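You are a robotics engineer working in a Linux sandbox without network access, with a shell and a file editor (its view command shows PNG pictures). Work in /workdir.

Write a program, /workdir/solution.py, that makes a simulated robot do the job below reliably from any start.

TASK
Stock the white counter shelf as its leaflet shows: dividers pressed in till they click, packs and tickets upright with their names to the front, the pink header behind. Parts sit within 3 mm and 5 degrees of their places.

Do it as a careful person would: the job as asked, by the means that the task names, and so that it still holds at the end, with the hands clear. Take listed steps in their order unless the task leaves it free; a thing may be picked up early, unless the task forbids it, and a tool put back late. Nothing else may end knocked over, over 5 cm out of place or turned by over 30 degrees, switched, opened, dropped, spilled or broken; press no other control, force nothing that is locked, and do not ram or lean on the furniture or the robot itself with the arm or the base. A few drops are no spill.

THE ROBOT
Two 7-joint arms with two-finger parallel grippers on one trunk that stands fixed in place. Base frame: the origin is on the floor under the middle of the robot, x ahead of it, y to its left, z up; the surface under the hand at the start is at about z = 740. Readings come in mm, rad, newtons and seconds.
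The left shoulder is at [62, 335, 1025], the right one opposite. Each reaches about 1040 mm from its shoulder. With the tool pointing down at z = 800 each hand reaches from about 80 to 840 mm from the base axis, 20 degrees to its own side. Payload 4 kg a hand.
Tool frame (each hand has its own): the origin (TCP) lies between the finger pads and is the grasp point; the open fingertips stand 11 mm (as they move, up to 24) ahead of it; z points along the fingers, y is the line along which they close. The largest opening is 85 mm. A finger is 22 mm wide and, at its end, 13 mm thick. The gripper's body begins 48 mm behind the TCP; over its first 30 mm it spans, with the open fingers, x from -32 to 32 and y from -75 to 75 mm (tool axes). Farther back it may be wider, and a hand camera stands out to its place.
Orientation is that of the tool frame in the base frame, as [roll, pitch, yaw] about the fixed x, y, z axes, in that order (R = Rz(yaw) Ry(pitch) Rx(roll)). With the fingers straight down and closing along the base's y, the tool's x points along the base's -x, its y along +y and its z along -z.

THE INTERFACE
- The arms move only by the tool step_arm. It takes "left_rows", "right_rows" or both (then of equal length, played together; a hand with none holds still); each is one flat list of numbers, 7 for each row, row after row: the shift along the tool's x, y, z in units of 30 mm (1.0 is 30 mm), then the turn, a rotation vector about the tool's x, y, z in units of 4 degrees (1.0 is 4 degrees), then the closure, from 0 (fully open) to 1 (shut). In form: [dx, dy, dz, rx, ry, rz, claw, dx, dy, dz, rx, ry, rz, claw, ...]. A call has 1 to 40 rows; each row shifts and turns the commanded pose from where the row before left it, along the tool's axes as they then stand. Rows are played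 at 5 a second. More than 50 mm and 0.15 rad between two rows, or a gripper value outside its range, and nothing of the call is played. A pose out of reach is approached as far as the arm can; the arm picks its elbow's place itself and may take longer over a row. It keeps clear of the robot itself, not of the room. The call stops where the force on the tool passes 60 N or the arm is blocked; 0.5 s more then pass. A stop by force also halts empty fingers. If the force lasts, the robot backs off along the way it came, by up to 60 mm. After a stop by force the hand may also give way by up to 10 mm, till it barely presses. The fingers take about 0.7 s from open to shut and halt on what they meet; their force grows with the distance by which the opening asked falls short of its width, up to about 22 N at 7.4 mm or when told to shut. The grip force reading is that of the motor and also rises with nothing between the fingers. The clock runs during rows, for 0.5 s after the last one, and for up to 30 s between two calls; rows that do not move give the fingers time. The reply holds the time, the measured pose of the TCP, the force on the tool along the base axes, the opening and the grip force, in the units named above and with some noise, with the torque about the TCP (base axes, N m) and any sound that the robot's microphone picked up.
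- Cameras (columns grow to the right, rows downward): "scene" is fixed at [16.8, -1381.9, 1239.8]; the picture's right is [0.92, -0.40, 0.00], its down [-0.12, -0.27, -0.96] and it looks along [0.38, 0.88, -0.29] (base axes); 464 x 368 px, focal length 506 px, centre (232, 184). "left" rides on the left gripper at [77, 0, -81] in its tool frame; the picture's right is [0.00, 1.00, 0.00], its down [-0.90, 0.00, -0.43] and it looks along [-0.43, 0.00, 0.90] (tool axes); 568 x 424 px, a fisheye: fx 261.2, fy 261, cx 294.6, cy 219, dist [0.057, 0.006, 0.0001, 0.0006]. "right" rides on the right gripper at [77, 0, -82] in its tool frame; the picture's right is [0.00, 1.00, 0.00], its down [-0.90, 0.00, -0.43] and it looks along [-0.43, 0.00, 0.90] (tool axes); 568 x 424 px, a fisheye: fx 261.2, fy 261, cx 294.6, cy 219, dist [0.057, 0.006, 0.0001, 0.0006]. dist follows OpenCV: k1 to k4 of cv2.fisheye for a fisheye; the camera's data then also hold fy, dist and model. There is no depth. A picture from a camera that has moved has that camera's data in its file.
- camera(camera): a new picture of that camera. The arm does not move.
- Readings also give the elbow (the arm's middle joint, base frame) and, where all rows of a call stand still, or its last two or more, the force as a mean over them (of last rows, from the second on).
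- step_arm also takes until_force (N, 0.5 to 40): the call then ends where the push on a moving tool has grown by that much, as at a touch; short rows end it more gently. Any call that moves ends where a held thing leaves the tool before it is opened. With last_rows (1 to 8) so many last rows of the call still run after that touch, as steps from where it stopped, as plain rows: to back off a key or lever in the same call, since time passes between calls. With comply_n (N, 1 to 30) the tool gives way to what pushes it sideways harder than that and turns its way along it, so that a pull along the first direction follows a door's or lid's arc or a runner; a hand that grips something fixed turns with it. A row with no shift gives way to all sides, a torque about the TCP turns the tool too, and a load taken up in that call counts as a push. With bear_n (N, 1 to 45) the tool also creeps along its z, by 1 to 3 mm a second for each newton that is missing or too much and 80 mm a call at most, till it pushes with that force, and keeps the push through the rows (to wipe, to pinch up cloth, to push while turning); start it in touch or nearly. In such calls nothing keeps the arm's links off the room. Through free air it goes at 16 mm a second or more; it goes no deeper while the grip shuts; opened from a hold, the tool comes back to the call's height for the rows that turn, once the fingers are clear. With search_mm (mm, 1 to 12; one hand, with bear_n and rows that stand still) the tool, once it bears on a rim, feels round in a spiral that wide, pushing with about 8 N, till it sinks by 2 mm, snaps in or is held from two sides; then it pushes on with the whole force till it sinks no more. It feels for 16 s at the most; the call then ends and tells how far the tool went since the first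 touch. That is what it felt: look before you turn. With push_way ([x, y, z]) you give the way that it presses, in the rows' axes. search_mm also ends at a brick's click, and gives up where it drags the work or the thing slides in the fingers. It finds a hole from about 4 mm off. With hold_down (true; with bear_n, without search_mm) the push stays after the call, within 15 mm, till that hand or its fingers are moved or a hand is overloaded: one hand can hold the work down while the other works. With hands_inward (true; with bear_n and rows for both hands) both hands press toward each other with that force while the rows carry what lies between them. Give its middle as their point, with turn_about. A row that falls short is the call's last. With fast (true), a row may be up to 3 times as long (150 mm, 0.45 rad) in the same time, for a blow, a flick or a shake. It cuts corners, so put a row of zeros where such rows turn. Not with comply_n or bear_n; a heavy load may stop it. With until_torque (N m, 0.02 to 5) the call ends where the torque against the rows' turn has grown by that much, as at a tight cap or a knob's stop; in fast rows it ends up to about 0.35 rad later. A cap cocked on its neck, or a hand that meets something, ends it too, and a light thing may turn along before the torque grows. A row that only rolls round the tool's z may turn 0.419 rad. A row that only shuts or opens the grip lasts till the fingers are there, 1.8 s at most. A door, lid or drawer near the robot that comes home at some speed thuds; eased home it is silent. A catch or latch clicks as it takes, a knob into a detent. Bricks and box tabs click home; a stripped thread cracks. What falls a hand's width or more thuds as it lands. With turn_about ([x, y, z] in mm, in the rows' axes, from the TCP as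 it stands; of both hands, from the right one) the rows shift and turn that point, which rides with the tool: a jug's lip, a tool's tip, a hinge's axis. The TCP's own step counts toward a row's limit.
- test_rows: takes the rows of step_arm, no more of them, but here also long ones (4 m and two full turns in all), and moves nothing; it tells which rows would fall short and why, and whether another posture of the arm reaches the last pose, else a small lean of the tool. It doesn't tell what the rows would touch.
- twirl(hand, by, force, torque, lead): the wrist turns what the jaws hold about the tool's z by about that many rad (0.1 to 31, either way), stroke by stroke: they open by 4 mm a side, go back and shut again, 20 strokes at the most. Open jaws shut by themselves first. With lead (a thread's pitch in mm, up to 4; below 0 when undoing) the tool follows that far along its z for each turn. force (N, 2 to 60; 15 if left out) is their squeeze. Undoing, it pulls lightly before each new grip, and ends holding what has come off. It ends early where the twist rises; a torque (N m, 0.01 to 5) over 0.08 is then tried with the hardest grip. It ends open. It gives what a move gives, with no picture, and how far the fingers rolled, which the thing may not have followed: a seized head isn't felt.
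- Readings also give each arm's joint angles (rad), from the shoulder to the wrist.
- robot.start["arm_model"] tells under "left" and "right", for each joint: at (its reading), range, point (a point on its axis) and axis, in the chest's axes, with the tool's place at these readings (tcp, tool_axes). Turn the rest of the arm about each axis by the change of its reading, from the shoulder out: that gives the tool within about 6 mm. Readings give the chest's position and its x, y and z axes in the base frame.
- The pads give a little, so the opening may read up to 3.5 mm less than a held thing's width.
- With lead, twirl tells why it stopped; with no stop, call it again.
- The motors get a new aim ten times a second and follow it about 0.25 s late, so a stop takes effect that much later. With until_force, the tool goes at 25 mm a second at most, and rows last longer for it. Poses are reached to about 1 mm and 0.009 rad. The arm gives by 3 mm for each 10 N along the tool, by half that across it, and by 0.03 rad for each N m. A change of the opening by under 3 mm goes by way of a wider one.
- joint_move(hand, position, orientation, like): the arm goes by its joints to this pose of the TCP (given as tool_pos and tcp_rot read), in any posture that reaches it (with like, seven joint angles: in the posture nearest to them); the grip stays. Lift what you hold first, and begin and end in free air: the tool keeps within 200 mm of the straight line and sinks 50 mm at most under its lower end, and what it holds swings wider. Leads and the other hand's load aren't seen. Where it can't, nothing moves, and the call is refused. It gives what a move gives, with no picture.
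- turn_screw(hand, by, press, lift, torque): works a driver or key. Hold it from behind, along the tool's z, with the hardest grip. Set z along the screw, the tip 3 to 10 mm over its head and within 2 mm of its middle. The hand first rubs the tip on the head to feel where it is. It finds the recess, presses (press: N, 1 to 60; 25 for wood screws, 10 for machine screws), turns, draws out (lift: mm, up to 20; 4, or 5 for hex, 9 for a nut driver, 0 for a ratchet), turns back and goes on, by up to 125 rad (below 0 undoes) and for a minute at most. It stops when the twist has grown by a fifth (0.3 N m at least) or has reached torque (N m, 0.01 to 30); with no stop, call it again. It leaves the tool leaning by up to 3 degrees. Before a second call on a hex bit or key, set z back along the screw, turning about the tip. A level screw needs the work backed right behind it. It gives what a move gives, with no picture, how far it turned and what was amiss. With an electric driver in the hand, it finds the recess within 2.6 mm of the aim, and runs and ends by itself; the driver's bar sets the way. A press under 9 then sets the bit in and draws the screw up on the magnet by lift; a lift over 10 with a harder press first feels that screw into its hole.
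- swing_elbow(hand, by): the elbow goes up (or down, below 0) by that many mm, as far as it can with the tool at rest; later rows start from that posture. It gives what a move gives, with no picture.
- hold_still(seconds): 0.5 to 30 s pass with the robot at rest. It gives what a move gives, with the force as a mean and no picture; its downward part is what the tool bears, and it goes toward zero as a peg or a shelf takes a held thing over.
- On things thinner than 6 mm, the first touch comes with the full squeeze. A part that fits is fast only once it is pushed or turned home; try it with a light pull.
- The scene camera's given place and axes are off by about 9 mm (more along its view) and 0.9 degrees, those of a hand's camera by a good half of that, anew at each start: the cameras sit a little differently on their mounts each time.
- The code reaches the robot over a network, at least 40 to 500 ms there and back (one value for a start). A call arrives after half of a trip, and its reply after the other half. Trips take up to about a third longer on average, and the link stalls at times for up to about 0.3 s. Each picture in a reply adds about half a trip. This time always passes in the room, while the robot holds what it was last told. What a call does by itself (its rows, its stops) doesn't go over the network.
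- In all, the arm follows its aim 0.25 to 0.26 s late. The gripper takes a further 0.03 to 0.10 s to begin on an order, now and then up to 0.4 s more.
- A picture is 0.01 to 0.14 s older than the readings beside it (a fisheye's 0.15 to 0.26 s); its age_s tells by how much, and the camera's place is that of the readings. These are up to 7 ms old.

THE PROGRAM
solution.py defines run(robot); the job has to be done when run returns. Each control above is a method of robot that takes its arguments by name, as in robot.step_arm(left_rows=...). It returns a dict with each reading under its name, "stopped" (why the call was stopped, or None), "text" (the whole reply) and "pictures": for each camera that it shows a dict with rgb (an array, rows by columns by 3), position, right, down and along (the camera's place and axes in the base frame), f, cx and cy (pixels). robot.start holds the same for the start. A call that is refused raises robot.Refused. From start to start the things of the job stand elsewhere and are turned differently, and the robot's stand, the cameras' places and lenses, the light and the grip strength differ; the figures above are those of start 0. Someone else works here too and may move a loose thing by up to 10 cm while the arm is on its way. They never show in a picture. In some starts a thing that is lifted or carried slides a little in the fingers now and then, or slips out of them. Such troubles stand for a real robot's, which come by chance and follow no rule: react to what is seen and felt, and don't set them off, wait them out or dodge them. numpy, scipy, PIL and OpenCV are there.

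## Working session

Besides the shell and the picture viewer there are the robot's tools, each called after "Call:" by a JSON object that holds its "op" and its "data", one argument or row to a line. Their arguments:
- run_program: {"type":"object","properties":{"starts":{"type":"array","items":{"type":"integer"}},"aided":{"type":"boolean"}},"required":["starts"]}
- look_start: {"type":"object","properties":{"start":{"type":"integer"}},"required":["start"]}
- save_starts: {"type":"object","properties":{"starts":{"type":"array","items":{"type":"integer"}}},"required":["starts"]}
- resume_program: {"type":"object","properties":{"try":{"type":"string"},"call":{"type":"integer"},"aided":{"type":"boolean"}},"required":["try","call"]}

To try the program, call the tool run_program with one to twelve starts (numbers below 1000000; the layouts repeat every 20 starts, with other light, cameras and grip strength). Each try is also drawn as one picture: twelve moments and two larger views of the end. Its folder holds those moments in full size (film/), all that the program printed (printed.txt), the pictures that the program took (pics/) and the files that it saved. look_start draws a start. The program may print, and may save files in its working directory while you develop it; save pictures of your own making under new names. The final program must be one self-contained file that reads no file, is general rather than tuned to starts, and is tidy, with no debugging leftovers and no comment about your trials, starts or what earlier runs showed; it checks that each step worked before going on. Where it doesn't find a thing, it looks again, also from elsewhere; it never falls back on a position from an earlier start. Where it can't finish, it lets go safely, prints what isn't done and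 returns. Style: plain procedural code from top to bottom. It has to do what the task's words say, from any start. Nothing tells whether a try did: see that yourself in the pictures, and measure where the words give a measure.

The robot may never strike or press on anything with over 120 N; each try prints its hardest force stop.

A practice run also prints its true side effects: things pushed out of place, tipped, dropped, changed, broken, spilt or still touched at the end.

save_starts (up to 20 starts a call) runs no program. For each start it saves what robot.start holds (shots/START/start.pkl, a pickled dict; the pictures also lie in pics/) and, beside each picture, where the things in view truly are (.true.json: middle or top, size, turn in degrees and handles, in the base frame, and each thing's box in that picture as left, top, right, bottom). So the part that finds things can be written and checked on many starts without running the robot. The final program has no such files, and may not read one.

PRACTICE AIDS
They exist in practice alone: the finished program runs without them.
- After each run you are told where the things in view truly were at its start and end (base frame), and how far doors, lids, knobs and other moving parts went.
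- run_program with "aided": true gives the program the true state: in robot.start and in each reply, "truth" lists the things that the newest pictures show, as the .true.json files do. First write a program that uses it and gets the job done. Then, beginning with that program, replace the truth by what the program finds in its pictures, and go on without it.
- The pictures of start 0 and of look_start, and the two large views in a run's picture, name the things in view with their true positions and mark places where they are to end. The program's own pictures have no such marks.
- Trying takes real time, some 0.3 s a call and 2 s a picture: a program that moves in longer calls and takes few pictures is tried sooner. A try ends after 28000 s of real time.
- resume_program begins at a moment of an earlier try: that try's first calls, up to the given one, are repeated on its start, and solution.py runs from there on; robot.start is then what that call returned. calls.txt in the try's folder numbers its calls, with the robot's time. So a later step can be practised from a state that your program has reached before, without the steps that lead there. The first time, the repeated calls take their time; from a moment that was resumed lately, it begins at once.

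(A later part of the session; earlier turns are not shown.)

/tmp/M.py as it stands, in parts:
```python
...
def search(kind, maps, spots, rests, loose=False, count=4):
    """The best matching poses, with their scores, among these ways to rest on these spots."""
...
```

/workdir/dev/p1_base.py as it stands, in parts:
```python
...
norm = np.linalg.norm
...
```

```bash
cd /workdir/runs; tail -100 029_start1/notes.txt | grep -v "fits" | cut -c1-170 | head -70; grep "measure black pack.* 0.0 TRUE" 0*/notes.txt | cut -c1-150
```

```text
[625] PRACTICE TURN white pack
[631] dragged white pack [4.5, 0.0, 0.0] [-0.68, -0.47, -0.28] [5.1, 1.3, -0.2] [-1.2, 0.5, 4.6] NOW [480.0, 51.0, 796.0] yaw -90.0 tilt 0
[640] shelf check [0.03, -1.98] -0.05 0.52
[640] measure white pack [-2.12, 3.6, 0.0] [0.0, 0.0, -0.51] 0.72 TRUE T[-1.6, 4.4, 0.2] y-0 t0
[640] measure yellow pack [-0.5, -0.73, 0.0] [0.0, 0.0, 0.28] 0.9 TRUE T[-0.4, -0.1, 0.2] y-0 t0
[640] measure blue pack [0.72, -0.99, 0.0] [0.0, 0.0, -0.59] 0.88 TRUE T[0.4, -0.5, 0.2] y-0 t0
[640] measure black pack [-1.23, 0.84, 0.0] [0.0, 0.0, 0.3] 0.73 TRUE T[-0.6, 1.0, 0.2] y-0 t0
[640] measure white pack [-0.3, -0.56, 0.0] [0.0, 0.0, 0.1] 0.88 TRUE T[-0.4, 0.4, 0.2] y-0 t0
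[640] measure yellow pack [0.17, -0.78, 0.0] [0.0, 0.0, 0.28] 0.77 TRUE T[0.4, -0.1, 0.2] y-0 t0
[640] measure blue pack [-0.76, -0.88, 0.0] [0.0, 0.0, 0.0] 0.9 TRUE T[-0.4, -0.5, 0.2] y-0 t0
[640] measure black pack [0.0, 0.0, 0.0] [0.0, 0.0, -0.0] 0.0 TRUE T[-2.4, 1.0, 0.2] y-0 t0
[640] measure pink header [-0.19, 1.12, -0.02] [-1.95, -0.01, 0.15] 0.94 TRUE T[-0.2, 0.7, 0.0] y-0 t0
[640] measure white ticket [-0.24, 0.22, -0.0] [-0.63, 0.0, -0.43] 0.9200000166893005 TRUE T[-0.9, 0.4, 0.0] y-0 t0
[640] measure blue ticket [0.67, -0.61, -0.0] [-1.22, -0.0, -0.06] 0.8799999952316284 TRUE T[0.1, -0.5, 0.0] y-0 t0
[640] measure black ticket [0.51, -0.73, -0.0] [-0.08, 0.0, 0.54] 0.9200000166893005 TRUE T[0.1, 0.0, 0.0] y-0 t0
[640] measure yellow ticket [0.44, -0.28, -0.0] [-1.25, 0.0, -0.24] 0.9100000262260437 TRUE T[0.1, -0.1, 0.0] y-0 t0
[644] shelf check [-0.1, -1.44] -0.09 0.47
[644] measure white pack [-1.67, 3.64, 0.0] [0.0, 0.0, -0.34] 0.73 TRUE T[-1.6, 4.4, 0.2] y-0 t0
[652] dragged white pack [-4.92, -1.91, 0.0] [0.26, -0.75, -0.18] [-4.1, -1.7, -0.1] [1.4, 1.5, 2.0] NOW [476.0, 51.0, 796.0] yaw -90.0 tilt 0
[657] shelf check [0.17, -1.46] -0.03 0.44
[657] measure white pack [-0.21, -0.33, 0.0] [0.0, 0.0, -0.18] 0.74 TRUE T[-0.6, 0.4, 0.2] y-0 t0
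[661] shelf check [0.16, -0.68] -0.01 0.74
[661] measure black pack [-1.6, 0.71, 0.0] [0.0, 0.0, -0.24] 0.85 TRUE T[-2.5, 1.7, 0.2] y-0 t0
[669] shelf check [-0.04, -1.44] -0.05 0.53
[669] measure white pack [-1.2, 0.37, 0.0] [0.0, 0.0, -0.63] 0.7 TRUE T[-0.8, 1.1, 0.2] y-0 t0
[669] measure yellow pack [-0.6, -0.47, 0.0] [0.0, 0.0, 0.22] 0.88 TRUE T[-0.5, 0.6, 0.2] y-0 t0
[669] measure blue pack [0.67, -0.61, 0.0] [0.0, 0.0, -0.51] 0.85 TRUE T[0.2, 0.2, 0.2] y-0 t0
[669] measure black pack [-1.24, 1.66, 0.0] [0.0, 0.0, 0.17] 0.74 TRUE T[-0.8, 1.7, 0.2] y-0 t0
[669] measure white pack [-0.73, 0.11, 0.0] [0.0, 0.0, 0.12] 0.87 TRUE T[-0.5, 1.1, 0.2] y-0 t0
[669] measure yellow pack [-0.03, -0.2, 0.0] [0.0, 0.0, 0.21] 0.74 TRUE T[0.2, 0.6, 0.2] y-0 t0
[669] measure blue pack [-0.54, -0.92, 0.0] [0.0, 0.0, -0.03] 0.9 TRUE T[-0.5, 0.2, 0.2] y-0 t0
[669] measure black pack [0.0, 0.0, 0.0] [0.0, 0.0, 0.0] 0.0 TRUE T[-2.5, 1.7, 0.2] y-0 t0
[669] measure pink header [0.03, 0.61, -0.01] [-1.08, -0.0, 0.01] 0.96 TRUE T[-0.3, 1.4, 0.0] y-0 t0
[669] measure white ticket [-0.24, 0.63, -0.0] [-0.89, -0.0, -0.41] 0.9100000262260437 TRUE T[-1.0, 1.1, 0.0] y-0 t0
[669] measure blue ticket [0.44, 0.02, -0.0] [-0.64, 0.0, -0.26] 0.9399999976158142 TRUE T[-0.0, 0.2, 0.0] y-0 t0
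[669] measure black ticket [0.21, -0.14, -0.0] [-0.38, 0.0, 0.37] 0.9200000166893005 TRUE T[-0.0, 0.7, 0.0] y-0 t0
[669] measure yellow ticket [0.3, 0.19, -0.0] [-1.26, -0.0, -0.16] 0.9200000166893005 TRUE T[-0.0, 0.6, 0.0] y-0 t0
[673] shelf check [0.21, -0.0] -0.05 0.74
[673] measure black pack [-1.24, 0.58, 0.0] [0.0, 0.0, -0.06] 0.81 TRUE T[-2.8, 1.8, 0.2] y-0 t0
[681] shelf check [-0.38, -1.34] -0.01 0.52
[681] measure white pack [-1.62, 0.33, 0.0] [0.0, 0.0, -0.58] 0.7 TRUE T[-1.0, 0.9, 0.2] y-0 t0
[681] measure yellow pack [-1.07, -0.08, 0.0] [0.0, 0.0, 0.22] 0.89 TRUE T[-0.8, 0.6, 0.2] y-0 t0
[681] measure blue pack [0.39, -0.31, 0.0] [0.0, 0.0, -0.62] 0.87 TRUE T[0.0, 0.2, 0.2] y-0 t0
[681] measure black pack [-1.5, 1.69, 0.0] [0.0, 0.0, 0.66] 0.74 TRUE T[-1.0, 1.8, 0.2] y-0 t0
[681] measure white pack [-0.94, 0.05, 0.0] [0.0, 0.0, 0.19] 0.89 TRUE T[-0.8, 0.9, 0.2] y-0 t0
[681] measure yellow pack [-0.18, -0.18, 0.0] [0.0, 0.0, 0.28] 0.75 TRUE T[0.0, 0.6, 0.2] y-0 t0
[681] measure blue pack [-0.93, -0.35, 0.0] [0.0, 0.0, 0.0] 0.9 TRUE T[-0.8, 0.2, 0.2] y-0 t0
[681] measure black pack [0.0, 0.0, 0.0] [0.0, 0.0, 0.0] 0.0 TRUE T[-2.8, 1.8, 0.2] y-0 t0
[681] measure pink header [-0.17, 1.31, -0.03] [-2.48, -0.02, 0.32] 0.96 TRUE T[-0.6, 1.4, 0.0] y-0 t0
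[681] measure white ticket [-0.62, 0.64, -0.0] [-0.99, -0.0, -0.24] 0.9300000071525574 TRUE T[-1.2, 0.9, 0.0] y-0 t0
[681] measure blue ticket [0.17, 0.14, -0.0] [-0.9, -0.0, 0.05] 0.9100000262260437 TRUE T[-0.2, 0.2, 0.0] y-0 t0
[681] measure black ticket [0.27, 0.07, -0.0] [0.55, -0.0, 0.67] 0.9300000071525574 TRUE T[-0.2, 0.8, 0.0] y-0 t0
[681] measure yellow ticket [0.11, 0.29, -0.0] [-1.21, -0.0, -0.24] 0.8899999856948853 TRUE T[-0.2, 0.6, 0.0] y-0 t0
[685] shelf check [-0.1, -0.01] -0.0 0.72
[685] measure black pack [-1.32, 0.8, 0.0] [0.0, 0.0, -0.29] 0.79 TRUE T[-2.7, 1.9, 0.2] y-0 t0
[686] END real 1794.88 cpu 250.26 sim 1934.0
017_start2/notes.txt:[1335] measure black pack [0.0, 0.0, 0.0] [0.0, 0.0, -0.0] 0.0 TRUE T[1.2, -0.6, 0.2] y1 t0
022_start2/notes.txt:[864] measure black pack [0.0, -0.0, 0.0] [0.0, 0.0, 0.0] 0.0 TRUE T[-0.4, 0.1, 0.2] y1 t0
025_start70/notes.txt:[563] measure black pack [0.0, 0.0, 0.0] [0.0, 0.0, 0.0] 0.0 TRUE T[-0.1, 0.3, 0.2] y-1 t0
025_start70/notes.txt:[589] measure black pack [0.0, 0.0, 0.0] [0.0, 0.0, 0.0] 0.0 TRUE T[-0.1, 0.6, 0.2] y-0 t0
025_start70/notes.txt:[601] measure black pack [0.0, 0.0, 0.0] [0.0, 0.0, -0.0] 0.0 TRUE T[-0.0, 0.3, 0.2] y-0 t0
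025_start74/notes.txt:[633] measure black pack [-0.0, 0.0, 0.0] [0.0, 0.0, 0.0] 0.0 TRUE T[1.5, 0.4, 0.2] y0 t0
025_start74/notes.txt:[662] measure black pack [0.0, 0.0, 0.0] [0.0, 0.0, 0.0] 0.0 TRUE T[1.0, 0.3, 0.2] y1 t0
025_start74/notes.txt:[674] measure black pack [0.0, 0.0, 0.0] [0.0, 0.0, 0.0] 0.0 TRUE T[1.2, 0.7, 0.2] y1 t0
025_start76/notes.txt:[622] measure black pack [0.0, 0.0, 0.0] [0.0, 0.0, 0.0] 0.0 TRUE T[-0.9, -0.5, 0.2] y-0 t0
025_start76/notes.txt:[649] measure black pack [0.0, 0.0, 0.0] [0.0, 0.0, -0.0] 0.0 TRUE T[-0.5, 0.5, 0.2] y-0 t0
025_start76/notes.txt:[672] measure black pack [0.0, 0.0, 0.0] [0.0, 0.0, -0.0] 0.0 TRUE T[-0.4, -0.3, 0.2] y-0 t0
025_start77/notes.txt:[762] measure black pack [-0.0, 0.0, 0.0] [0.0, 0.0, 0.0] 0.0 TRUE T[-0.2, -0.2, 0.2] y-0 t0
025_start77/notes.txt:[793] measure black pack [-0.0, 0.0, 0.0] [0.0, 0.0, 0.0] 0.0 TRUE T[-0.3, 0.2, 0.2] y-0 t0
025_start77/notes.txt:[805] measure black pack [0.0, -0.0, 0.0] [0.0, 0.0, 0.0] 0.0 TRUE T[0.0, 0.3, 0.2] y0 t0
025_start78/notes.txt:[595] measure black pack [0.0, 0.0, 0.0] [0.0, 0.0, -0.0] 0.0 TRUE T[-1.2, -0.2, 0.2] y-0 t0
025_start78/notes.txt:[635] measure black pack [0.0, 0.0, 0.0] [0.0, 0.0, 0.0] 0.0 TRUE T[0.7, 0.3, 0.2] y-0 t0
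025_start78/notes.txt:[647] measure black pack [0.0, -0.0, 0.0] [0.0, 0.0, -0.0] 0.0 TRUE T[0.8, 0.4, 0.2] y-0 t0
025_start79/notes.txt:[951] measure black pack [0.0, 0.0, 0.0] [0.0, 0.0, 0.0] 0.0 TRUE T[-0.7, 0.2, 0.2] y1 t0
027_start99/notes.txt:[518] measure black pack [0.0, 0.0, 0.0] [0.0, 0.0, -0.0] 0.0 TRUE T[0.0, -1.0, 0.2] y1 t0
027_start99/notes.txt:[530] measure black pack [0.0, 0.0, 0.0] [0.0, 0.0, -0.0] 0.0 TRUE T[0.2, -0.5, 0.2] y1 t0
027_start99/notes.txt:[542] measure black pack [0.0, 0.0, 0.0] [0.0, 0.0, 0.0] 0.0 TRUE T[0.4, -0.5, 0.2] y1 t0
029_start1/notes.txt:[640] measure black pack [0.0, 0.0, 0.0] [0.0, 0.0, -0.0] 0.0 TRUE T[-2.4, 1.0, 0.2] y-0 t0
029_start1/notes.txt:[669] measure black pack [0.0, 0.0, 0.0] [0.0, 0.0, 0.0] 0.0 TRUE T[-2.5, 1.7, 0.2] y-0 t0
029_start1/notes.txt:[681] measure black pack [0.0, 0.0, 0.0] [0.0, 0.0, 0.0] 0.0 TRUE T[-2.8, 1.8, 0.2] y-0 t0
029_start16/notes.txt:[666] measure black pack [0.0, -0.0, 0.0] [0.0, 0.0, -0.0] 0.0 TRUE T[0.2, 1.1, 0.2] y0 t0
029_start16/notes.txt:[807] measure black pack [-0.0, 0.0, 0.0] [0.0, 0.0, 0.0] 0.0 TRUE T[-0.1, 1.1, 0.2] y0 t0
029_start16/notes.txt:[819] measure black pack [0.0, 0.0, 0.0] [0.0, 0.0, -0.0] 0.0 TRUE T[-0.0, 1.3, 0.2] y0 t0
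029_start2/notes.txt:[634] measure black pack [0.0, 0.0, 0.0] [0.0, 0.0, -0.0] 0.0 TRUE T[1.1, -1.7, 0.2] y-0 t0
029_start2/notes.txt:[665] measure black pack [0.0, 0.0, 0.0] [0.0, 0.0, -0.0] 0.0 TRUE T[1.0, -2.5, 0.2] y-0 t0
029_start2/notes.txt:[677] measure black pack [0.0, 0.0, 0.0] [0.0, 0.0, 0.0] 0.0 TRUE T[0.8, -1.4, 0.2] y-0 t0
029_start8/notes.txt:[664] measure black pack [0.0, 0.0, 0.0] [0.0, 0.0, 0.0] 0.0 TRUE T[1.3, 2.5, 0.2] y-0 t0
029_start8/notes.txt:[676] measure black pack [-0.0, 0.0, 0.0] [0.0, 0.0, 0.0] 0.0 TRUE T[1.3, 2.4, 0.2] y-0 t0
029_start8/notes.txt:[688] measure black pack [0.0, -0.0, 0.0] [0.0, 0.0, -0.0] 0.0 TRUE T[1.2, 2.3, 0.2] y-0 t0
```

```bash
cd /workdir/tools; export OMP_NUM_THREADS=1; cat > t81.py <<'EOF'
"""bias of the measurement at the seat; and last true offsets"""
import re,glob,numpy as np
from collections import defaultdict
np.set_printoptions(suppress=True,precision=2)
D=defaultdict(list);F=defaultdict(list);worst=[]
for f in sorted(glob.glob('/workdir/runs/02[2-9]_*/notes.txt')):
    rows=[re.match(r'\[(\d+)\] measure (\w+) (\w+) (\[.*?\]) (\[.*?\]) (\S+) TRUE T(\[.*?\])',l) for l in open(f)]
    rows=[m for m in rows if m]
    n=defaultdict(int)
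    for m in rows: n[m[1]]+=1
    for m in rows:
        a,t=np.array(eval(m[4]))[:2],np.array(eval(m[7]))[:2]
        if float(m[6])<.42 or abs(t).max()>5: continue
        D[m[3],m[2],'single' if n[m[1]]==1 else 'final'].append(np.r_[a-t,t])
        if m[3]=='pack' and n[m[1]]>1: worst.append((round(np.linalg.norm(t),1),f.split('/')[-2],m[1],m[2],a,t))
for k in sorted(D):
    v=np.array(D[k]);print(k,len(v),'meas-true',v[:,:2].mean(0),v[:,:2].std(0),' true',v[:,2:].mean(0),v[:,2:].std(0))
for w in sorted(worst,key=lambda w:-w[0])[:40]: print(*w)
EOF
python t81.py
```

```text
('header', 'pink', 'final') 62 meas-true [-0.11  0.77] [0.63 0.95]  true [-0.15 -0.11] [0.62 0.73]
('header', 'pink', 'single') 42 meas-true [-0.05  0.1 ] [0.66 0.63]  true [-0.12 -0.29] [0.65 0.69]
('pack', 'black', 'final') 127 meas-true [-0.46 -0.32] [1.24 1.89]  true [-0.1   0.11] [0.92 0.91]
('pack', 'black', 'single') 156 meas-true [-0.1  -0.18] [0.8  0.66]  true [0.04 0.11] [1.12 0.93]
('pack', 'blue', 'final') 154 meas-true [ 0.07 -0.27] [0.7  0.96]  true [-0.29  0.06] [0.84 0.89]
('pack', 'blue', 'single') 101 meas-true [ 0.08 -0.28] [0.63 0.56]  true [-0.25 -0.23] [1.01 0.92]
('pack', 'white', 'final') 155 meas-true [-0.01 -0.04] [0.68 0.64]  true [-0.06  0.07] [0.86 0.86]
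('pack', 'white', 'single') 96 meas-true [-0.13 -0.17] [0.57 0.6 ]  true [-0.08  0.12] [0.95 0.95]
('pack', 'yellow', 'final') 152 meas-true [-0.35  0.02] [0.72 0.7 ]  true [-0.07 -0.1 ] [1.02 0.96]
('pack', 'yellow', 'single') 112 meas-true [ 0.26 -0.23] [0.88 0.57]  true [-0.01 -0.4 ] [1.08 0.9 ]
('ticket', 'black', 'final') 65 meas-true [ 0.14 -0.15] [0.66 0.63]  true [-0.16  0.12] [0.61 0.72]
('ticket', 'black', 'single') 42 meas-true [0.15 0.01] [0.64 0.88]  true [ 0.1  -0.24] [0.57 0.7 ]
('ticket', 'blue', 'final') 64 meas-true [ 0.12 -0.03] [0.64 0.6 ]  true [-0.03  0.18] [0.53 0.69]
('ticket', 'blue', 'single') 37 meas-true [0.1  0.06] [0.63 0.61]  true [ 0.11 -0.1 ] [0.59 0.63]
('ticket', 'white', 'final') 63 meas-true [ 0.15 -0.13] [0.57 0.56]  true [-0.3   0.49] [0.6  0.65]
('ticket', 'white', 'single') 38 meas-true [ 0.07 -0.18] [0.62 0.69]  true [0.07 0.3 ] [0.71 0.95]
('ticket', 'yellow', 'final') 63 meas-true [0.02 0.02] [0.58 0.57]  true [0.02 0.21] [0.54 0.81]
('ticket', 'yellow', 'single') 38 meas-true [-0.03  0.07] [0.65 0.55]  true [ 0.17 -0.13] [0.55 0.61]
4.9 024_start67 608 white [1.99 3.59] [2.1 4.4]
4.8 025_start79 784 blue [-0.06 -4.97] [-0.9 -4.7]
4.7 029_start1 640 white [-2.12  3.6 ] [-1.6  4.4]
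4.5 025_start78 595 blue [-0.82 -4.23] [-0.7 -4.4]
4.4 025_start79 951 yellow [-0.36 -3.86] [-1.6 -4.1]
3.7 025_start76 649 yellow [-0.69  3.19] [-1.7  3.3]
3.7 029_start2 634 yellow [-1.42 -2.34] [-1.5 -3.4]
3.6 022_start5 786 yellow [ 4.04 -0.77] [ 3.5 -1. ]
3.5 022_start5 790 yellow [ 0.6  -0.26] [ 3.5 -0.4]
3.5 025_start71 661 black [-0.89  4.58] [0.1 3.5]
3.4 025_start70 563 yellow [-0.38 -4.18] [-1.  -3.3]
3.4 025_start73 623 black [-2.34  3.87] [-0.2  3.4]
3.3 025_start76 622 yellow [ 0.85 -3.47] [ 0.  -3.3]
3.0 025_start74 633 white [-0.64 -3.78] [-0.1 -3. ]
3.0 029_start16 666 blue [-0.94 -3.66] [-0.7 -2.9]
2.8 022_start5 786 black [-2.32 -0.39] [-2.8 -0.3]
2.8 022_start8 785 black [-2.41  2.21] [0.1 2.8]
2.7 024_start64 606 white [1.79 0.06] [2.7 0.2]
2.7 025_start76 649 white [-0.36  2.28] [-0.5  2.7]
2.5 024_start63 560 black [-2.47 -0.79] [-2.2 -1.1]
2.5 024_start63 564 black [-0.75 -0.51] [-2.2 -1.1]
2.4 025_start76 649 yellow [-0.07  1.95] [-0.5  2.3]
2.4 029_start2 665 yellow [-1.94 -0.4 ] [-1.9 -1.5]
2.3 022_start2 864 yellow [0.49 1.88] [1.5 1.8]
2.3 025_start70 589 black [-1.22  1.4 ] [-1.6  1.6]
2.3 025_start74 633 yellow [1.13 0.07] [2.  1.1]
2.3 029_start4 834 blue [-1.32 -0.15] [-2.3 -0. ]
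2.2 022_start8 785 yellow [ 1.22 -1.68] [ 1.8 -1.2]
2.2 024_start68 546 black [-0.39  2.2 ] [0.9 2. ]
2.2 025_start70 563 blue [-1.54 -0.91] [-2.2 -0.4]
2.2 025_start70 589 blue [-1.39 -0.95] [-2.2 -0.1]
2.2 029_start2 677 yellow [-2.29  0.6 ] [-2.1 -0.7]
2.2 029_start7 755 blue [-0.8  -0.31] [-2.  -0.8]
2.1 025_start70 563 black [-0.92  1.09] [-1.6  1.4]
2.1 025_start70 601 blue [-1.28 -1.29] [-2.1 -0.4]
2.1 025_start74 633 white [0.88 1.25] [0.5 2. ]
2.1 025_start74 674 yellow [ 0.95 -0.2 ] [1.8 1. ]
2.1 025_start77 793 yellow [-1.44  1.67] [-0.6  2. ]
2.1 025_start77 805 yellow [-0.97  1.76] [-0.3  2.1]
2.1 025_start78 595 yellow [ 0.95 -1.29] [ 1.3 -1.6]
```

```bash
cd /workdir/runs; sed -n '/PRACTICE TURN/,$p' 029_start16/notes.txt | grep -v "fits\|ticket\|header" | cut -c1-190 | head -64; grep -n "yellow pack" 029_start16/notes.txt | grep "measure\|set down\|pushed\|dragged" | head -12 | cut -c1-170
```

```text
[648] PRACTICE TURN blue pack
[657] dragged blue pack [-4.5, 0.01, -0.0] [0.6, 0.16, -0.48] [-3.3, 0.1, 0.2] [0.5, -1.4, 3.4] NOW [465.0, -102.0, 796.0] yaw -90.0 tilt 0
[666] shelf check [0.47, -1.07] -0.21 0.6
[666] measure white pack [-0.19, -0.89, 0.0] [0.0, 0.0, 0.01] 0.9 TRUE T[0.2, -0.9, 0.2] y0 t0
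[666] measure yellow pack [-0.52, -1.04, 0.0] [0.0, 0.0, 0.28] 0.93 TRUE T[0.2, -0.9, 0.2] y0 t0
[666] measure blue pack [-0.94, -3.66, 0.0] [0.0, 0.0, -0.51] 0.91 TRUE T[-0.7, -2.9, 0.2] y0 t0
[666] measure black pack [-1.59, -0.63, 0.0] [0.0, 0.0, 0.63] 0.64 TRUE T[1.3, -0.9, 0.2] y0 t0
[666] measure white pack [-0.48, 0.07, 0.0] [0.0, 0.0, -0.27] 0.82 TRUE T[-0.7, 0.1, 0.2] y0 t0
[666] measure yellow pack [1.91, 1.76, 0.0] [0.0, 0.0, 7.88] 0.46 TRUE T[3.2, 9.1, 0.2] y8 t0
[666] measure blue pack [0.86, -1.0, 0.0] [0.0, 0.0, -0.24] 0.82 TRUE T[0.2, 0.1, 0.2] y0 t0
[666] measure black pack [0.0, -0.0, 0.0] [0.0, 0.0, -0.0] 0.0 TRUE T[0.2, 1.1, 0.2] y0 t0
[670] shelf check [0.44, -0.58] -0.17 0.58
[670] measure blue pack [-0.93, -3.46, 0.0] [0.0, 0.0, -0.52] 0.95 TRUE T[-0.7, -2.9, 0.2] y0 t0
[676] dragged blue pack [4.74, -1.06, 0.0] [0.49, 0.12, -0.48] [3.6, -0.3, -0.1] [-1.2, 0.7, 5.3] NOW [469.0, -102.0, 796.0] yaw -90.0 tilt 0
[681] shelf check [0.55, -0.61] -0.15 0.55
[681] measure blue pack [-0.47, 0.34, 0.0] [0.0, 0.0, -0.53] 0.93 TRUE T[-0.7, 1.1, 0.2] y0 t0
[685] shelf check [0.57, -0.7] -0.17 0.6
[685] measure yellow pack [-0.01, 0.51, 0.0] [0.0, 0.0, 4.51] 0.29 TRUE T[3.2, 9.1, 0.2] y8 t0
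[685] MISHAP the yellow pack is not seen in its place
[695] neighbours []
[695] match yellow pack False [476.09, -9.51, 795.75] -82.12 0.0 0.87 0.84 [1.84, 1.7, 2.03, 3.46, 1.84, 1.7, 2.03, 3.45]
[695] match yellow pack False [475.87, -8.35, 802.0] 97.31 90.0 0.87 0.56 [2.06, 1.59, 2.17, 1.49, 1.77, 1.32, 1.91, 1.26]
[695] match yellow pack True [476.14, -9.64, 795.9] -82.16 0.6 0.89 0.85 [1.97, 1.55, 2.05, 1.51, 1.58, 1.78, 2.07, 3.48]
[695] again yellow pack [476.09, -9.51, 795.75] -82.12 0.0 0.85 T[0.6, 0.8, 0.2] y0 t0
[700]    >>  ['heard: pop']
[700] dragged yellow pack [-7.37, 9.47, 0.0] [0.01, 0.61, -0.08] [-7.2, 9.4, 0.0] [-0.1, -1.8, 3.2] NOW [471.0, -2.0, 796.0] yaw -82.0 tilt 0
[710] neighbours []
[710] match yellow pack False [470.48, -1.85, 795.75] -82.16 0.0 0.85 0.81 [1.65, 1.85, 2.0, 3.35, 1.66, 1.84, 1.99, 3.35]
[710] match yellow pack False [470.82, -2.53, 806.0] 95.9 90.0 0.85 0.42 [1.94, 1.51, 2.06, 1.3, 1.99, 1.0, 1.08, 1.45]
[710] match yellow pack True [470.45, -1.97, 795.68] -82.18 0.14 0.85 0.82 [2.31, 1.68, 2.39, 1.61, 1.76, 1.9, 2.05, 3.36]
[710] again yellow pack [470.48, -1.85, 795.75] -82.16 0.0 0.83 T[0.2, 0.5, 0.2] y0 t0
[720] dragged yellow pack [-59.44, -8.19, 0.0] [0.02, 0.65, -0.08] [-59.4, -8.2, 0.3] [-0.4, 0.1, 0.4] NOW [440.0, -7.0, 799.0] yaw -90.0 tilt 40
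[730] neighbours []
[730] match yellow pack False [430.14, -7.34, 795.75] -82.92 0.0 0.82 0.33 [1.8, 0.79, 1.29, 2.22, 1.8, 1.02, 1.35, 1.49]
[730] match yellow pack False [442.5, -7.96, 802.0] -88.07 90.0 0.71 0.29 [1.7, 1.47, 1.7, 1.29, 1.15, 1.77, 1.06, 1.66]
[730] match yellow pack True [432.19, -2.25, 800.97] 82.62 105.21 0.84 0.38 [1.64, 1.64, 1.79, 1.36]
[730] again yellow pack [430.14, -7.34, 795.75] -82.92 0.0 0.52 T[0.9, 9.8, 3.2] y-7 t40
[739] match yellow pack False [437.37, -8.45, 795.75] -90.4 0.0 0.78 0.43 [1.89, 1.36, 1.17, 2.36, 1.36, 0.89, 0.95, 1.59]
[739] match yellow pack False [434.97, -7.66, 802.0] -93.58 90.0 0.75 0.28 [1.33, 1.73, 1.44, 1.6, 1.55, 1.68, 1.58, 1.23]
[739] match yellow pack True [438.72, -6.55, 796.83] -90.2 37.08 0.82 0.65 [1.54, 2.18, 1.73, 2.37, 1.52, 1.32, 1.41, 3.15]
[739] again yellow pack [438.72, -6.55, 796.83] -90.2 37.08 0.73 T[0.5, 2.3, 0.9] y0 t40
[744] hover yellow pack [-0.1, 0.19, -0.15] 0.36 0.67 T[0.6, 2.1, 1.1] y-0 t40
[747] closed yellow pack left [0.39, 0.43, -0.01] 44.6 [-0.5, 0.5, 0.4]
[747] route yellow pack [435.63, -0.28] 81.0 109.5 81.0
[755] set down True [0.06, 0.12, 0.46] T[0.6, 1.2, 1.2] y0 t3
[767] neighbours []
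[767] match yellow pack False [353.74, -93.23, 775.75] -90.15 0.0 0.93 0.84 [1.71, 2.01, 2.07, 4.15, 1.71, 2.01, 2.07, 4.14]
[767] match yellow pack False [353.47, -92.24, 782.0] -90.8 90.0 0.92 0.41 [1.45, 2.08, 1.35, 1.83, 1.43, 2.02, 1.33, 1.76]
[767] match yellow pack True [353.81, -93.18, 775.59] -90.16 0.75 0.93 0.83 [1.57, 2.02, 2.09, 4.14, 1.59, 2.02, 2.08, 4.14]
[767] again yellow pack [353.74, -93.23, 775.75] -90.15 0.0 0.88 T[-0.2, 0.3, 0.2] y0 t0
[771] hover yellow pack [-0.44, -0.07, 0.0] 0.18 0.86 T[0.2, 0.3, 0.2] y-0 t0
[773] closed yellow pack right [-0.39, 0.26, 0.45] 43.4 [0.9, 0.5, -0.3]
[773] route yellow pack [377.18, -30.07] 40.0 109.5 109.5
[783] set down True [-0.24, 0.13, 0.1] T[0.3, 0.1, 0.2] y0 t0
[790] dragged yellow pack [7.64, -0.26, 0.0] [0.28, 0.01, -0.21] [7.4, 0.2, -0.1] [-1.1, -0.7, 4.3] NOW [467.0, -6.0, 796.0] yaw -90.0 tilt 0
[795] shelf check [0.34, -0.74] -0.16 0.6
[795] measure yellow pack [-0.08, -1.84, 0.0] [0.0, 0.0, -0.11] 0.9 TRUE T[0.3, -0.9, 0.2] y0 t0
[799] shelf check [0.28, 0.12] -0.05 0.86
[799] measure black pack [0.02, 0.35, 0.0] [0.0, 0.0, 0.27] 0.85 TRUE T[-0.1, 1.1, 0.2] y0 t0
[807] shelf check [0.06, -1.37] -0.08 0.61
[807] measure white pack [-0.56, -0.85, 0.0] [0.0, 0.0, 0.15] 0.91 TRUE T[-0.1, -1.2, 0.2] y0 t0
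[807] measure yellow pack [-0.99, -0.84, 0.0] [0.0, 0.0, 0.18] 0.93 TRUE T[-0.1, -1.1, 0.2] y0 t0
[807] measure blue pack [-0.83, 0.05, 0.0] [0.0, 0.0, -0.55] 0.94 TRUE T[-1.0, 1.0, 0.2] y0 t0
[807] measure black pack [-0.03, -0.46, 0.0] [0.0, 0.0, 0.6] 0.7 TRUE T[1.0, -0.9, 0.2] y0 t0
95:[251] pushed yellow pack False [-0.73, -0.5, -0.86] T[0.1, -1.0, 0.2] y0 t0
98:[256] measure yellow pack [-0.03, -1.42, 0.0] [0.0, 0.0, -0.03] 0.79 TRUE T[-0.1, -1.0, 0.2] y-0 t0
124:[348] pushed yellow pack False [-0.41, -0.5, -0.2] T[0.1, -0.1, 0.2] y0 t0
127:[353] measure yellow pack [0.55, -1.21, 0.0] [0.0, 0.0, -0.23] 0.8 TRUE T[0.1, -0.0, 0.2] y-0 t0
266:[666] measure yellow pack [-0.52, -1.04, 0.0] [0.0, 0.0, 0.28] 0.93 TRUE T[0.2, -0.9, 0.2] y0 t0
274:[666] measure yellow pack [1.91, 1.76, 0.0] [0.0, 0.0, 7.88] 0.46 TRUE T[3.2, 9.1, 0.2] y8 t0
298:[685] measure yellow pack [-0.01, 0.51, 0.0] [0.0, 0.0, 4.51] 0.29 TRUE T[3.2, 9.1, 0.2] y8 t0
306:[700] dragged yellow pack [-7.37, 9.47, 0.0] [0.01, 0.61, -0.08] [-7.2, 9.4, 0.0] [-0.1, -1.8, 3.2] NOW [471.0, -2.0, 796.0] yaw -82.0 tilt 0
312:[720] dragged yellow pack [-59.44, -8.19, 0.0] [0.02, 0.65, -0.08] [-59.4, -8.2, 0.3] [-0.4, 0.1, 0.4] NOW [440.0, -7.0, 799.0] yaw -90.0 tilt 40
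335:[790] dragged yellow pack [7.64, -0.26, 0.0] [0.28, 0.01, -0.21] [7.4, 0.2, -0.1] [-1.1, -0.7, 4.3] NOW [467.0, -6.0, 796.0] yaw -90.0 tilt 0
338:[795] measure yellow pack [-0.08, -1.84, 0.0] [0.0, 0.0, -0.11] 0.9 TRUE T[0.3, -0.9, 0.2] y0 t0
346:[807] measure yellow pack [-0.99, -0.84, 0.0] [0.0, 0.0, 0.18] 0.93 TRUE T[-0.1, -1.1, 0.2] y0 t0
```

```bash
cd /workdir/runs; for f in 0[12]*_start*/notes.txt; do python3 - $f <<'EOF'
import sys,re
f=sys.argv[1];L=open(f).read().split('\n')
k=[i for i,l in enumerate(L) if re.search(r'hover \w+ pack',l)]
if k:
    ev=[(l.split()[0],re.findall(r'heard: ([^\']*)',l)) for l in L[k[0]:] if re.search('heard: .*(pop|snap)',l)]
    if ev: print(f,ev)
EOF
done; sed -n 150,262p 029_start16/notes.txt | grep -v "fits\|match\|neighb" | cut -c1-170
```

```text
021_start0/notes.txt [('[485]', ['pop'])]
022_start5/notes.txt [('[261]', ['pop']), ('[274]', ['snap']), ('[294]', ['pop'])]
024_start66/notes.txt [('[210]', ['pop'])]
028_start99/notes.txt [('[188]', ['pop'])]
029_start16/notes.txt [('[700]', ['pop'])]
[438] closed blue ticket right [0.71, -0.06, -0.3] 55.8 [-0.8, 0.6, 0.4]
[438] route blue ticket [421.71, -103.05] 48.26 48.3 48.3
[438] PRACTICE DROP blue ticket 15 [418.79, -100.35, 806.3]
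[439] MISHAP practice drop
[440] DROPPED blue ticket [422.38, -103.29, 806.59] 0.0 NOW [412.0, -92.0, 758.0] yaw -89.0 tilt 0
[451] print hits [0.83, 0.69, 0.68, 0.65, 0.6]
[451] by print [411.48, -92.6, 757.86] -88.9 1.51 1 0.9200000166893005
[451] by print [407.26, -91.63, 767.83] -87.07 3.58 1 0.82
[451] by print [403.93, -91.04, 776.42] -90.02 1.6 1 0.67
[451] by print [407.35, -92.77, 757.92] -90.84 22.08 3 0.1
[451] by print [406.74, -91.35, 767.95] -84.86 12.43 3 0.12
[451] by print [400.27, -90.61, 777.71] -90.0 20.2 3 -0.63
[451] by print [410.47, -92.58, 759.11] -90.54 2.37 2 0.57
[451] by print [409.46, -92.33, 762.47] -91.54 6.53 2 0.56
[451] by print [407.91, -91.67, 766.08] -85.25 7.7 2 0.48
[451] again blue ticket [411.48, -92.6, 757.86] -88.9 0.0 0.9200000166893005 T[-0.6, 0.5, 0.1] y-0 t0
[454] hover blue ticket [0.07, 2.96, -0.0] -0.71 1.0 T[-0.6, -2.4, 0.1] y1 t0
[460] closed blue ticket right [0.35, -0.36, 0.34] 55.8 [0.0, 0.3, 0.2]
[460] route blue ticket [414.45, -92.96] 40.0 46.0 46.0
[469] mouth blue ticket 0 0 10.96 [0.96, 0.44, 10.96] [-0.1, -0.3, 0.3] T[1.0, -2.7, 11.0] y0 t0
[470]    >> stopped in row 3 (right hand): it sank and bears again, or is held from two sides; the com ['the right tool went since the first touch: [3.1, 0.3, -11.0]']
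[470]   then -0.14 [0.28, 4.13, -0.11] T[-0.0, 0.3, 0.0] y0 t0
[476] shelf check [-0.25, 0.46] 0.01 0.81
[476] measure blue ticket [0.81, -0.25, -0.0] [-1.03, 0.0, 0.22] 0.9399999976158142 TRUE T[0.2, -0.2, 0.0] y0 t0
[479] hover white ticket [-0.71, 0.23, 0.0] 0.94 1.0 T[0.0, -0.0, 0.0] y-1 t0
[483] closed white ticket right [-0.18, -0.39, 0.1] 56.2 [0.3, 0.1, -0.2]
[483] route white ticket [304.11, 89.1] 62.0 47.9 47.9
[494] mouth white ticket 0 0 -0.5 [0.44, -0.31, -0.5] [-1.5, 1.2, -0.1] T[0.2, 0.8, 0.0] y-1 t0
[494]   then -0.5 [0.44, -0.31, -0.5] T[0.2, 0.8, 0.0] y-1 t0
[500] shelf check [-0.21, -0.14] -0.05 0.66
[500] measure white ticket [0.27, 0.14, -0.0] [-0.36, -0.0, -0.34] 0.9599999785423279 TRUE T[0.2, 0.8, 0.0] y-1 t0
[503] hover black ticket [-0.76, -0.09, 0.0] 0.21 0.96 T[0.2, 0.3, 0.0] y-0 t0
[506] closed black ticket right [0.15, -0.26, 0.4] 55.9 [0.0, 0.0, -0.6]
[506] route black ticket [304.11, 29.51] 62.0 47.6 47.6
[506] PRACTICE DROP black ticket 19 [304.11, 29.51, 807.09]
[507] MISHAP practice drop
[508] DROPPED black ticket [306.95, 24.12, 805.6] 0.0 NOW [320.0, 9.0, 747.0] yaw -69.0 tilt 100
[519] print hits [0.62, 0.57, 0.56, 0.53, 0.53]
[519] again black ticket [319.82, 9.01, 746.26] 86.4 99.43 0.88 T[0.0, -0.8, 0.0] y25 t100
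[522] hover black ticket [0.07, 0.01, -0.07] 0.06 0.89 T[-0.1, -0.8, 0.1] y25 t100
[525] closed black ticket right [-1.04, 0.71, 3.67] 55.7 [0.8, 0.0, 8.2]
[525] route black ticket [362.56, 7.53] 63.57 63.58 63.58
[533] set down True [0.16, 0.28, -0.04] T[0.5, -5.5, 1.4] y24 t100
[544] print hits [0.86, 0.83, 0.82, 0.82, 0.81]
[544] by print [362.73, 7.54, 741.85] -87.46 88.99 4 0.88
[544] by print [370.32, 8.2, 756.48] -93.03 75.13 4 -0.7
[544] by print [373.52, 7.71, 765.05] -102.05 82.18 4 -0.73
[544] by print [362.77, 7.46, 742.15] -97.85 86.78 4 0.87
[544] by print [364.42, 17.85, 762.39] -86.72 54.08 4 -0.66
[544] by print [361.58, 19.41, 769.61] -121.44 60.85 4 -0.64
[544] by print [362.77, 7.54, 741.73] -105.24 84.54 4 0.86
[544] by print [362.87, 7.43, 743.71] 80.63 104.68 4 0.67
[544] by print [361.66, 18.74, 765.86] -54.01 78.21 4 -0.71
[544] again black ticket [363.06, 7.31, 741.04] 83.91 90.75 0.96 T[0.3, 0.0, -0.1] y5 t90
[548] hover black ticket [-1.83, -0.0, 0.19] -0.01 1.0 T[2.1, 0.0, -0.3] y5 t90
[550] closed black ticket left [-1.12, -0.57, 3.41] 36.0 [-1.1, 0.6, 6.0]
[550] route black ticket [406.4, -15.18] 60.38 109.5 109.5
[554] meeting [420.0, -20.0, 850.0] 40 [0.0, -3.5, 27.0] -95.27 -89.22
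[559] closed black ticket right [0.33, -1.28, 0.35] 55.9 [-2.6, -1.6, 0.7]
[567] route black ticket [362.56, -89.65] 109.5 46.0 46.0
[579] mouth black ticket 0 0 0.05 [-0.52, 0.85, 0.07] [-0.6, -0.5, -0.4] T[-0.8, 0.9, 0.0] y0 t0
[579]   then 0.05 [-0.52, 0.85, 0.07] T[-0.8, 0.9, 0.0] y0 t0
[588] shelf check [-0.09, -0.31] 0.01 0.8
[588] measure black ticket [0.23, -0.26, -0.0] [1.17, 0.0, 0.3] 0.9599999785423279 TRUE T[-0.7, 0.1, 0.0] y0 t0
[591] hover yellow ticket [-0.76, 0.25, 0.0] 0.12 0.89 T[0.3, 0.1, 0.0] y-0 t0
[596] closed yellow ticket right [-0.26, -0.35, 0.0] 55.8 [-1.1, 0.6, 0.5]
[596] route yellow ticket [421.89, -6.74] 47.98 48.0 48.0
[604] mouth yellow ticket 0 0 -0.1 [0.06, 0.53, -0.1] [-0.4, -0.2, 0.8] T[0.3, 1.1, 0.0] y0 t0
[604]   then -0.1 [0.06, 0.53, -0.1] T[0.3, 1.1, 0.0] y0 t0
[610] shelf check [0.06, -0.09] -0.07 0.7
[610] measure yellow ticket [-0.12, 0.11, -0.01] [-1.78, -0.0, 0.3] 0.9399999976158142 TRUE T[0.3, 1.1, 0.0] y0 t0
[613] hover pink header [0.36, -0.25, 0.0] -0.12 0.99 T[-0.2, 0.3, 0.0] y0 t0
[615] closed pink header right [0.25, -0.41, 0.1] 4.0 [-0.8, 0.3, -0.2]
[615] route pink header [391.79, -119.45] 42.0 109.5 109.5
[615] PRACTICE DROP pink header 17 [388.29, -128.44, 813.01]
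[616] MISHAP practice drop
[617] DROPPED pink header [391.33, -120.06, 812.43] 0.0 NOW [380.0, -144.0, 771.0] yaw -90.0 tilt 0
[628] again pink header [380.31, -143.85, 771.0] -89.59 0.0 0.94 T[0.1, -0.3, 0.0] y-0 t0
[631] hover pink header [0.1, 0.1, 0.0] 0.0 0.99 T[0.0, -0.4, 0.0] y-0 t0
[633] closed pink header right [0.05, 0.61, -0.9] 4.2 [-0.5, 0.0, 0.1]
[633] route pink header [421.02, -104.55] 65.02999877929688 109.5 109.5
[642] mouth pink header 0 0 0.1 [-0.16, -0.04, 0.1] [0.1, -0.1, 0.1] T[0.2, 0.1, 0.0] y0 t0
[642]   then 0.1 [-0.16, -0.04, 0.1] T[0.2, 0.1, 0.0] y0 t0
[648] shelf check [0.28, 0.39] 0.03 0.67
[648] measure pink header [-0.22, -0.36, -0.0] [-0.38, 0.0, -0.05] 0.93 TRUE T[0.2, 0.1, 0.0] y0 t0
[648] PRACTICE TURN blue pack
[657] dragged blue pack [-4.5, 0.01, -0.0] [0.6, 0.16, -0.48] [-3.3, 0.1, 0.2] [0.5, -1.4, 3.4] NOW [465.0, -102.0, 796.0] yaw -90.0 tilt 0
[666] shelf check [0.47, -1.07] -0.21 0.6
```

```bash
cd /workdir/runs; for a in "021_start0 485" "022_start5 261" "022_start5 294" "024_start66 210" "028_start99 188"; do set -- $a; echo "== $a"; grep -n -B4 -A4 "^\[$2\].*pop" $1/notes.txt | grep -v "fits\|match" | cut -c1-200; done; echo; grep -h "heard" 02*/notes.txt | grep -o "heard: [^']*" | sort | uniq -c; grep -B3 -A3 "pop" 02[3-9]*/notes.txt | grep -v "fits\|match" | cut -c1-220 | head -70
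```

```text
== 021_start0 485
176-[471] hover yellow pack [0.22, 0.06, 0.0] -0.4 0.76 0.8 T[-0.7, 0.2, 0.2] y-0 t0
177-[477] closed yellow pack right [0.6, -0.52, 0.45] 43.3 [-0.9, 0.5, 2.1]
178-[477] PRACTICE SKEW yellow pack 3.0
179-[477] route yellow pack [377.67, -383.32] 40.0 46.0 46.0
180:[485]    >>  ['heard: pop']
181-[488] set down True [-0.32, 0.56, 5.3] T[-4.0, 0.3, 0.2] y0 t0
182-[495] pushed yellow pack False [-0.77, -0.91, 1.3] T[-4.3, -0.7, 0.2] y0 t0
183-[500] shelf check [-0.41, -0.21] 0.0 0.79
== 022_start5 261
97-[251] hover yellow pack [-0.72, 0.04, 0.0] 0.07 0.72 0.71 T[1.5, 0.4, 0.2] y0 t0
98-[257] closed yellow pack right [0.08, -0.25, -0.25] 43.6 [-0.3, 0.3, -0.2]
99-[257] PRACTICE SKEW yellow pack -3.0
100-[257] route yellow pack [488.24, -360.09] 40.0 46.0 46.0
101:[261]    >>  ['heard: pop']
102-[268] set down True [-0.22, 0.19, -0.0] T[4.4, 0.4, 0.2] y1 t0
103-[274]    >>  ['heard: snap']
104-[274] pushed yellow pack False [-0.08, -0.1, -1.56] T[3.6, -0.6, 0.2] y1 t0
105-[279] shelf check [0.18, 0.13] -0.01 0.94
== 022_start5 294
108-[282] hover blue pack [-0.46, 0.54, 0.0] -0.05 0.89 0.75 T[1.1, -1.1, 0.2] y0 t0
109-[288] closed blue pack right [0.35, 0.42, 0.24] 43.7 [-0.3, 0.3, 1.3]
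110-[288] PRACTICE SKEW blue pack -3.0
111-[288] route blue pack [488.24, -345.24] 40.0 40.0 40.0
112:[294]    >> stopped in row 16 (right hand): the force on the tool changed by as much as was asked; the ['heard: pop']
113-[295] set down True [0.5, 0.01, 0.3] T[4.3, 0.1, 0.2] y-0 t0
114-[302] pushed blue pack False [0.28, -0.28, 0.32] T[3.5, 0.2, 0.2] y-0 t0
115-[307] shelf check [-0.15, 0.17] -0.03 0.94
== 024_start66 210
78-[196] hover yellow pack [-1.04, -0.5, 0.0] -0.07 0.74 T[1.0, -0.4, 0.2] y-0 t0
79-[199] closed yellow pack right [0.27, -0.64, 0.65] 43.2 [0.3, 0.7, 2.3]
80-[199] route yellow pack [479.16, 104.08] 40.0 40.0 40.0
81-[205] set down True [-0.51, 0.19, 0.2] T[0.0, 0.0, 0.2] y0 t0
82:[210]    >>  ['heard: pop']
83-[211] pushed yellow pack False [-0.82, -0.61, 0.04] T[-0.8, -0.9, 0.2] y0 t0
84-[216] shelf check [0.04, 0.15] 0.0 0.94
86-[216] measure yellow pack [-0.33, -1.85, 0.0] [0.0, 0.0, 0.31] 0.73 TRUE T[-0.8, -1.1, 0.2] y0 t0
== 028_start99 188
70-[179] PRACTICE FLIP white pack
71-[184] hover white pack [2.34, 0.0, -0.23] -0.0 0.88 T[-1.8, 0.0, 0.7] y-1 t90
72-[187] closed white pack left [0.48, 0.06, 0.21] 71.5 [-0.2, 0.6, 0.5]
73-[187] route white pack [366.14, -55.97] 49.54 78.0 78.0
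74:[188]    >>  ['heard: pop']
75-[193] meeting [420.0, -20.0, 890.0] 0 [18.0, 0.0, 38.0] -133.83 -37.22
76-[200] closed white pack right [-1.14, -1.81, 4.6] 0.0 [2.4, -9.8, 6.5]
77-[203] MISHAP the fingers missed the white pack
78-[204] route white pack [366.14, -159.62] 81.0 49.6 49.6

     12 heard: pop
    157 heard: snap
      6 heard: thud
024_start60/notes.txt-[126]    >> stopped in row 6 (right hand): the force on the tool changed by as much as was asked; the  ['heard: snap']
024_start60/notes.txt-[126] mouth divider 0 0 -0.2 [-0.7, -1.27, -0.24] [1.4, 3.1, -1.5] T[-95.7, 0.6, 0.0] y0 t0
024_start60/notes.txt-[126]   then -0.2 [-0.7, -1.27, -0.24] T[-95.7, 0.6, 0.0] y0 t0
024_start60/notes.txt:[127]    >>  ['heard: pop']
024_start60/notes.txt-[131]    >> stopped in row 20 (right hand): the force on the tool changed by as much as was asked; the ['heard: snap']
024_start60/notes.txt-[131] pressed 4 -0.08 True T[-95.7, 0.6, 0.0] y0 t0
024_start60/notes.txt-[136] shelf check [0.08, -0.22] 0.05 0.88
--
024_start66/notes.txt-[99]    >> stopped in row 3 (right hand): the force on the tool changed by as much as was asked; the  ['heard: snap']
024_start66/notes.txt-[99] mouth divider 0 0 0.5 [0.27, -1.55, 0.5] [0.1, -0.6, -0.2] T[0.2, -1.1, 0.0] y0 t0
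024_start66/notes.txt-[99]   then 0.5 [0.27, -1.55, 0.5] T[0.2, -1.1, 0.0] y0 t0
024_start66/notes.txt:[100]    >>  ['heard: pop']
024_start66/notes.txt-[104]    >> stopped in row 20 (right hand): the force on the tool changed by as much as was asked; the ['heard: snap']
024_start66/notes.txt-[104] pressed 4 -0.08 True T[0.2, -1.1, 0.0] y0 t0
024_start66/notes.txt-[109] shelf check [-0.3, -0.11] 0.05 0.91
--
024_start66/notes.txt-[199] closed yellow pack right [0.27, -0.64, 0.65] 43.2 [0.3, 0.7, 2.3]
024_start66/notes.txt-[199] route yellow pack [479.16, 104.08] 40.0 40.0 40.0
024_start66/notes.txt-[205] set down True [-0.51, 0.19, 0.2] T[0.0, 0.0, 0.2] y0 t0
024_start66/notes.txt:[210]    >>  ['heard: pop']
024_start66/notes.txt-[211] pushed yellow pack False [-0.82, -0.61, 0.04] T[-0.8, -0.9, 0.2] y0 t0
024_start66/notes.txt-[216] shelf check [0.04, 0.15] 0.0 0.94
--
025_start76/notes.txt-[133]    >> stopped in row 5 (right hand): the force on the tool changed by as much as was asked; the  ['heard: snap']
025_start76/notes.txt-[133] mouth divider 0 0 0.1 [-0.62, -0.52, 0.1] [-0.2, 0.5, 0.7] T[0.7, 0.6, 0.0] y-0 t0
025_start76/notes.txt-[133]   then 0.1 [-0.62, -0.52, 0.1] T[0.7, 0.6, 0.0] y-0 t0
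025_start76/notes.txt:[134]    >>  ['heard: pop']
025_start76/notes.txt-[138]    >> stopped in row 20 (right hand): the force on the tool changed by as much as was asked; the ['heard: snap']
025_start76/notes.txt-[138] pressed 4 -0.18 True T[0.7, 0.6, 0.0] y-0 t0
025_start76/notes.txt-[143] shelf check [0.09, 0.15] 0.01 0.87
--
025_start77/notes.txt-[160] mouth divider 0 0 5.5 [-0.18, -2.23, 5.5] [1.1, -2.0, -1.1] T[-96.3, 0.6, 0.0] y-0 t0
025_start77/notes.txt-[161]    >>  ['heard: snap']
025_start77/notes.txt-[161]   then 0.1 [0.58, -1.83, 0.1] T[-96.3, 0.6, 0.0] y-0 t0
025_start77/notes.txt:[162]    >>  ['heard: pop']
025_start77/notes.txt-[166]    >> stopped in row 20 (right hand): the force on the tool changed by as much as was asked; the ['heard: snap']
025_start77/notes.txt-[166] pressed 4 0.02 True T[-96.3, 0.6, 0.0] y-0 t0
025_start77/notes.txt-[171] shelf check [0.17, -0.01] 0.05 0.83
--
025_start79/notes.txt-[81]    >> stopped in row 27 (right hand): the force on the tool changed by as much as was asked; the ['heard: snap']
025_start79/notes.txt-[81] mouth divider 0 0 -0.1 [-0.85, -1.79, -0.1] [1.2, 0.7, -1.9] T[-0.3, -0.3, 0.0] y-0 t0
025_start79/notes.txt-[81]   then -0.1 [-0.85, -1.79, -0.1] T[-0.3, -0.3, 0.0] y-0 t0
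025_start79/notes.txt:[82]    >>  ['heard: pop']
025_start79/notes.txt-[86]    >> stopped in row 19 (right hand): the force on the tool changed by as much as was asked; the ['heard: snap']
025_start79/notes.txt-[86] pressed 4 -0.18 True T[-1.3, -0.2, 0.0] y-0 t0
025_start79/notes.txt-[91] shelf check [-0.1, 0.25] -0.05 0.86
--
028_start99/notes.txt-[184] hover white pack [2.34, 0.0, -0.23] -0.0 0.88 T[-1.8, 0.0, 0.7] y-1 t90
028_start99/notes.txt-[187] closed white pack left [0.48, 0.06, 0.21] 71.5 [-0.2, 0.6, 0.5]
028_start99/notes.txt-[187] route white pack [366.14, -55.97] 49.54 78.0 78.0
028_start99/notes.txt:[188]    >>  ['heard: pop']
028_start99/notes.txt-[193] meeting [420.0, -20.0, 890.0] 0 [18.0, 0.0, 38.0] -133.83 -37.22
028_start99/notes.txt-[200] closed white pack right [-1.14, -1.81, 4.6] 0.0 [2.4, -9.8, 6.5]
028_start99/notes.txt-[203] MISHAP the fingers missed the white pack
--
029_start16/notes.txt-[695] again yellow pack [476.09, -9.51, 795.75] -82.12 0.0 0.85 T[0.6, 0.8, 0.2] y0 t0
029_start16/notes.txt:[700]    >>  ['heard: pop']
029_start16/notes.txt-[700] dragged yellow pack [-7.37, 9.47, 0.0] [0.01, 0.61, -0.08] [-7.2, 9.4, 0.0] [-0.1, -1.8, 3.2] NOW [471.0, -2.0, 796.0] yaw -82.0 tilt 0
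029_start16/notes.txt-[710] neighbours []
--
029_start8/notes.txt-[130]    >> stopped in row 27 (right hand): the force on the tool changed by as much as was asked; the ['heard: snap']
029_start8/notes.txt-[130] mouth divider 0 0 0.2 [-0.4, -1.26, 0.2] [1.2, -0.8, -1.1] T[0.7, 0.4, 0.0] y-0 t0
029_start8/notes.txt-[130]   then 0.2 [-0.4, -1.26, 0.2] T[0.7, 0.4, 0.0] y-0 t0
029_start8/notes.txt:[131]    >>  ['heard: pop']
029_start8/notes.txt-[135]    >> stopped in row 19 (right hand): the force on the tool changed by as much as was asked; the ['heard: snap']
029_start8/notes.txt-[135] pressed 4 -0.18 True T[0.7, 0.4, 0.0] y-0 t0
029_start8/notes.txt-[140] shelf check [-0.09, -0.18] 0.01 0.89
```

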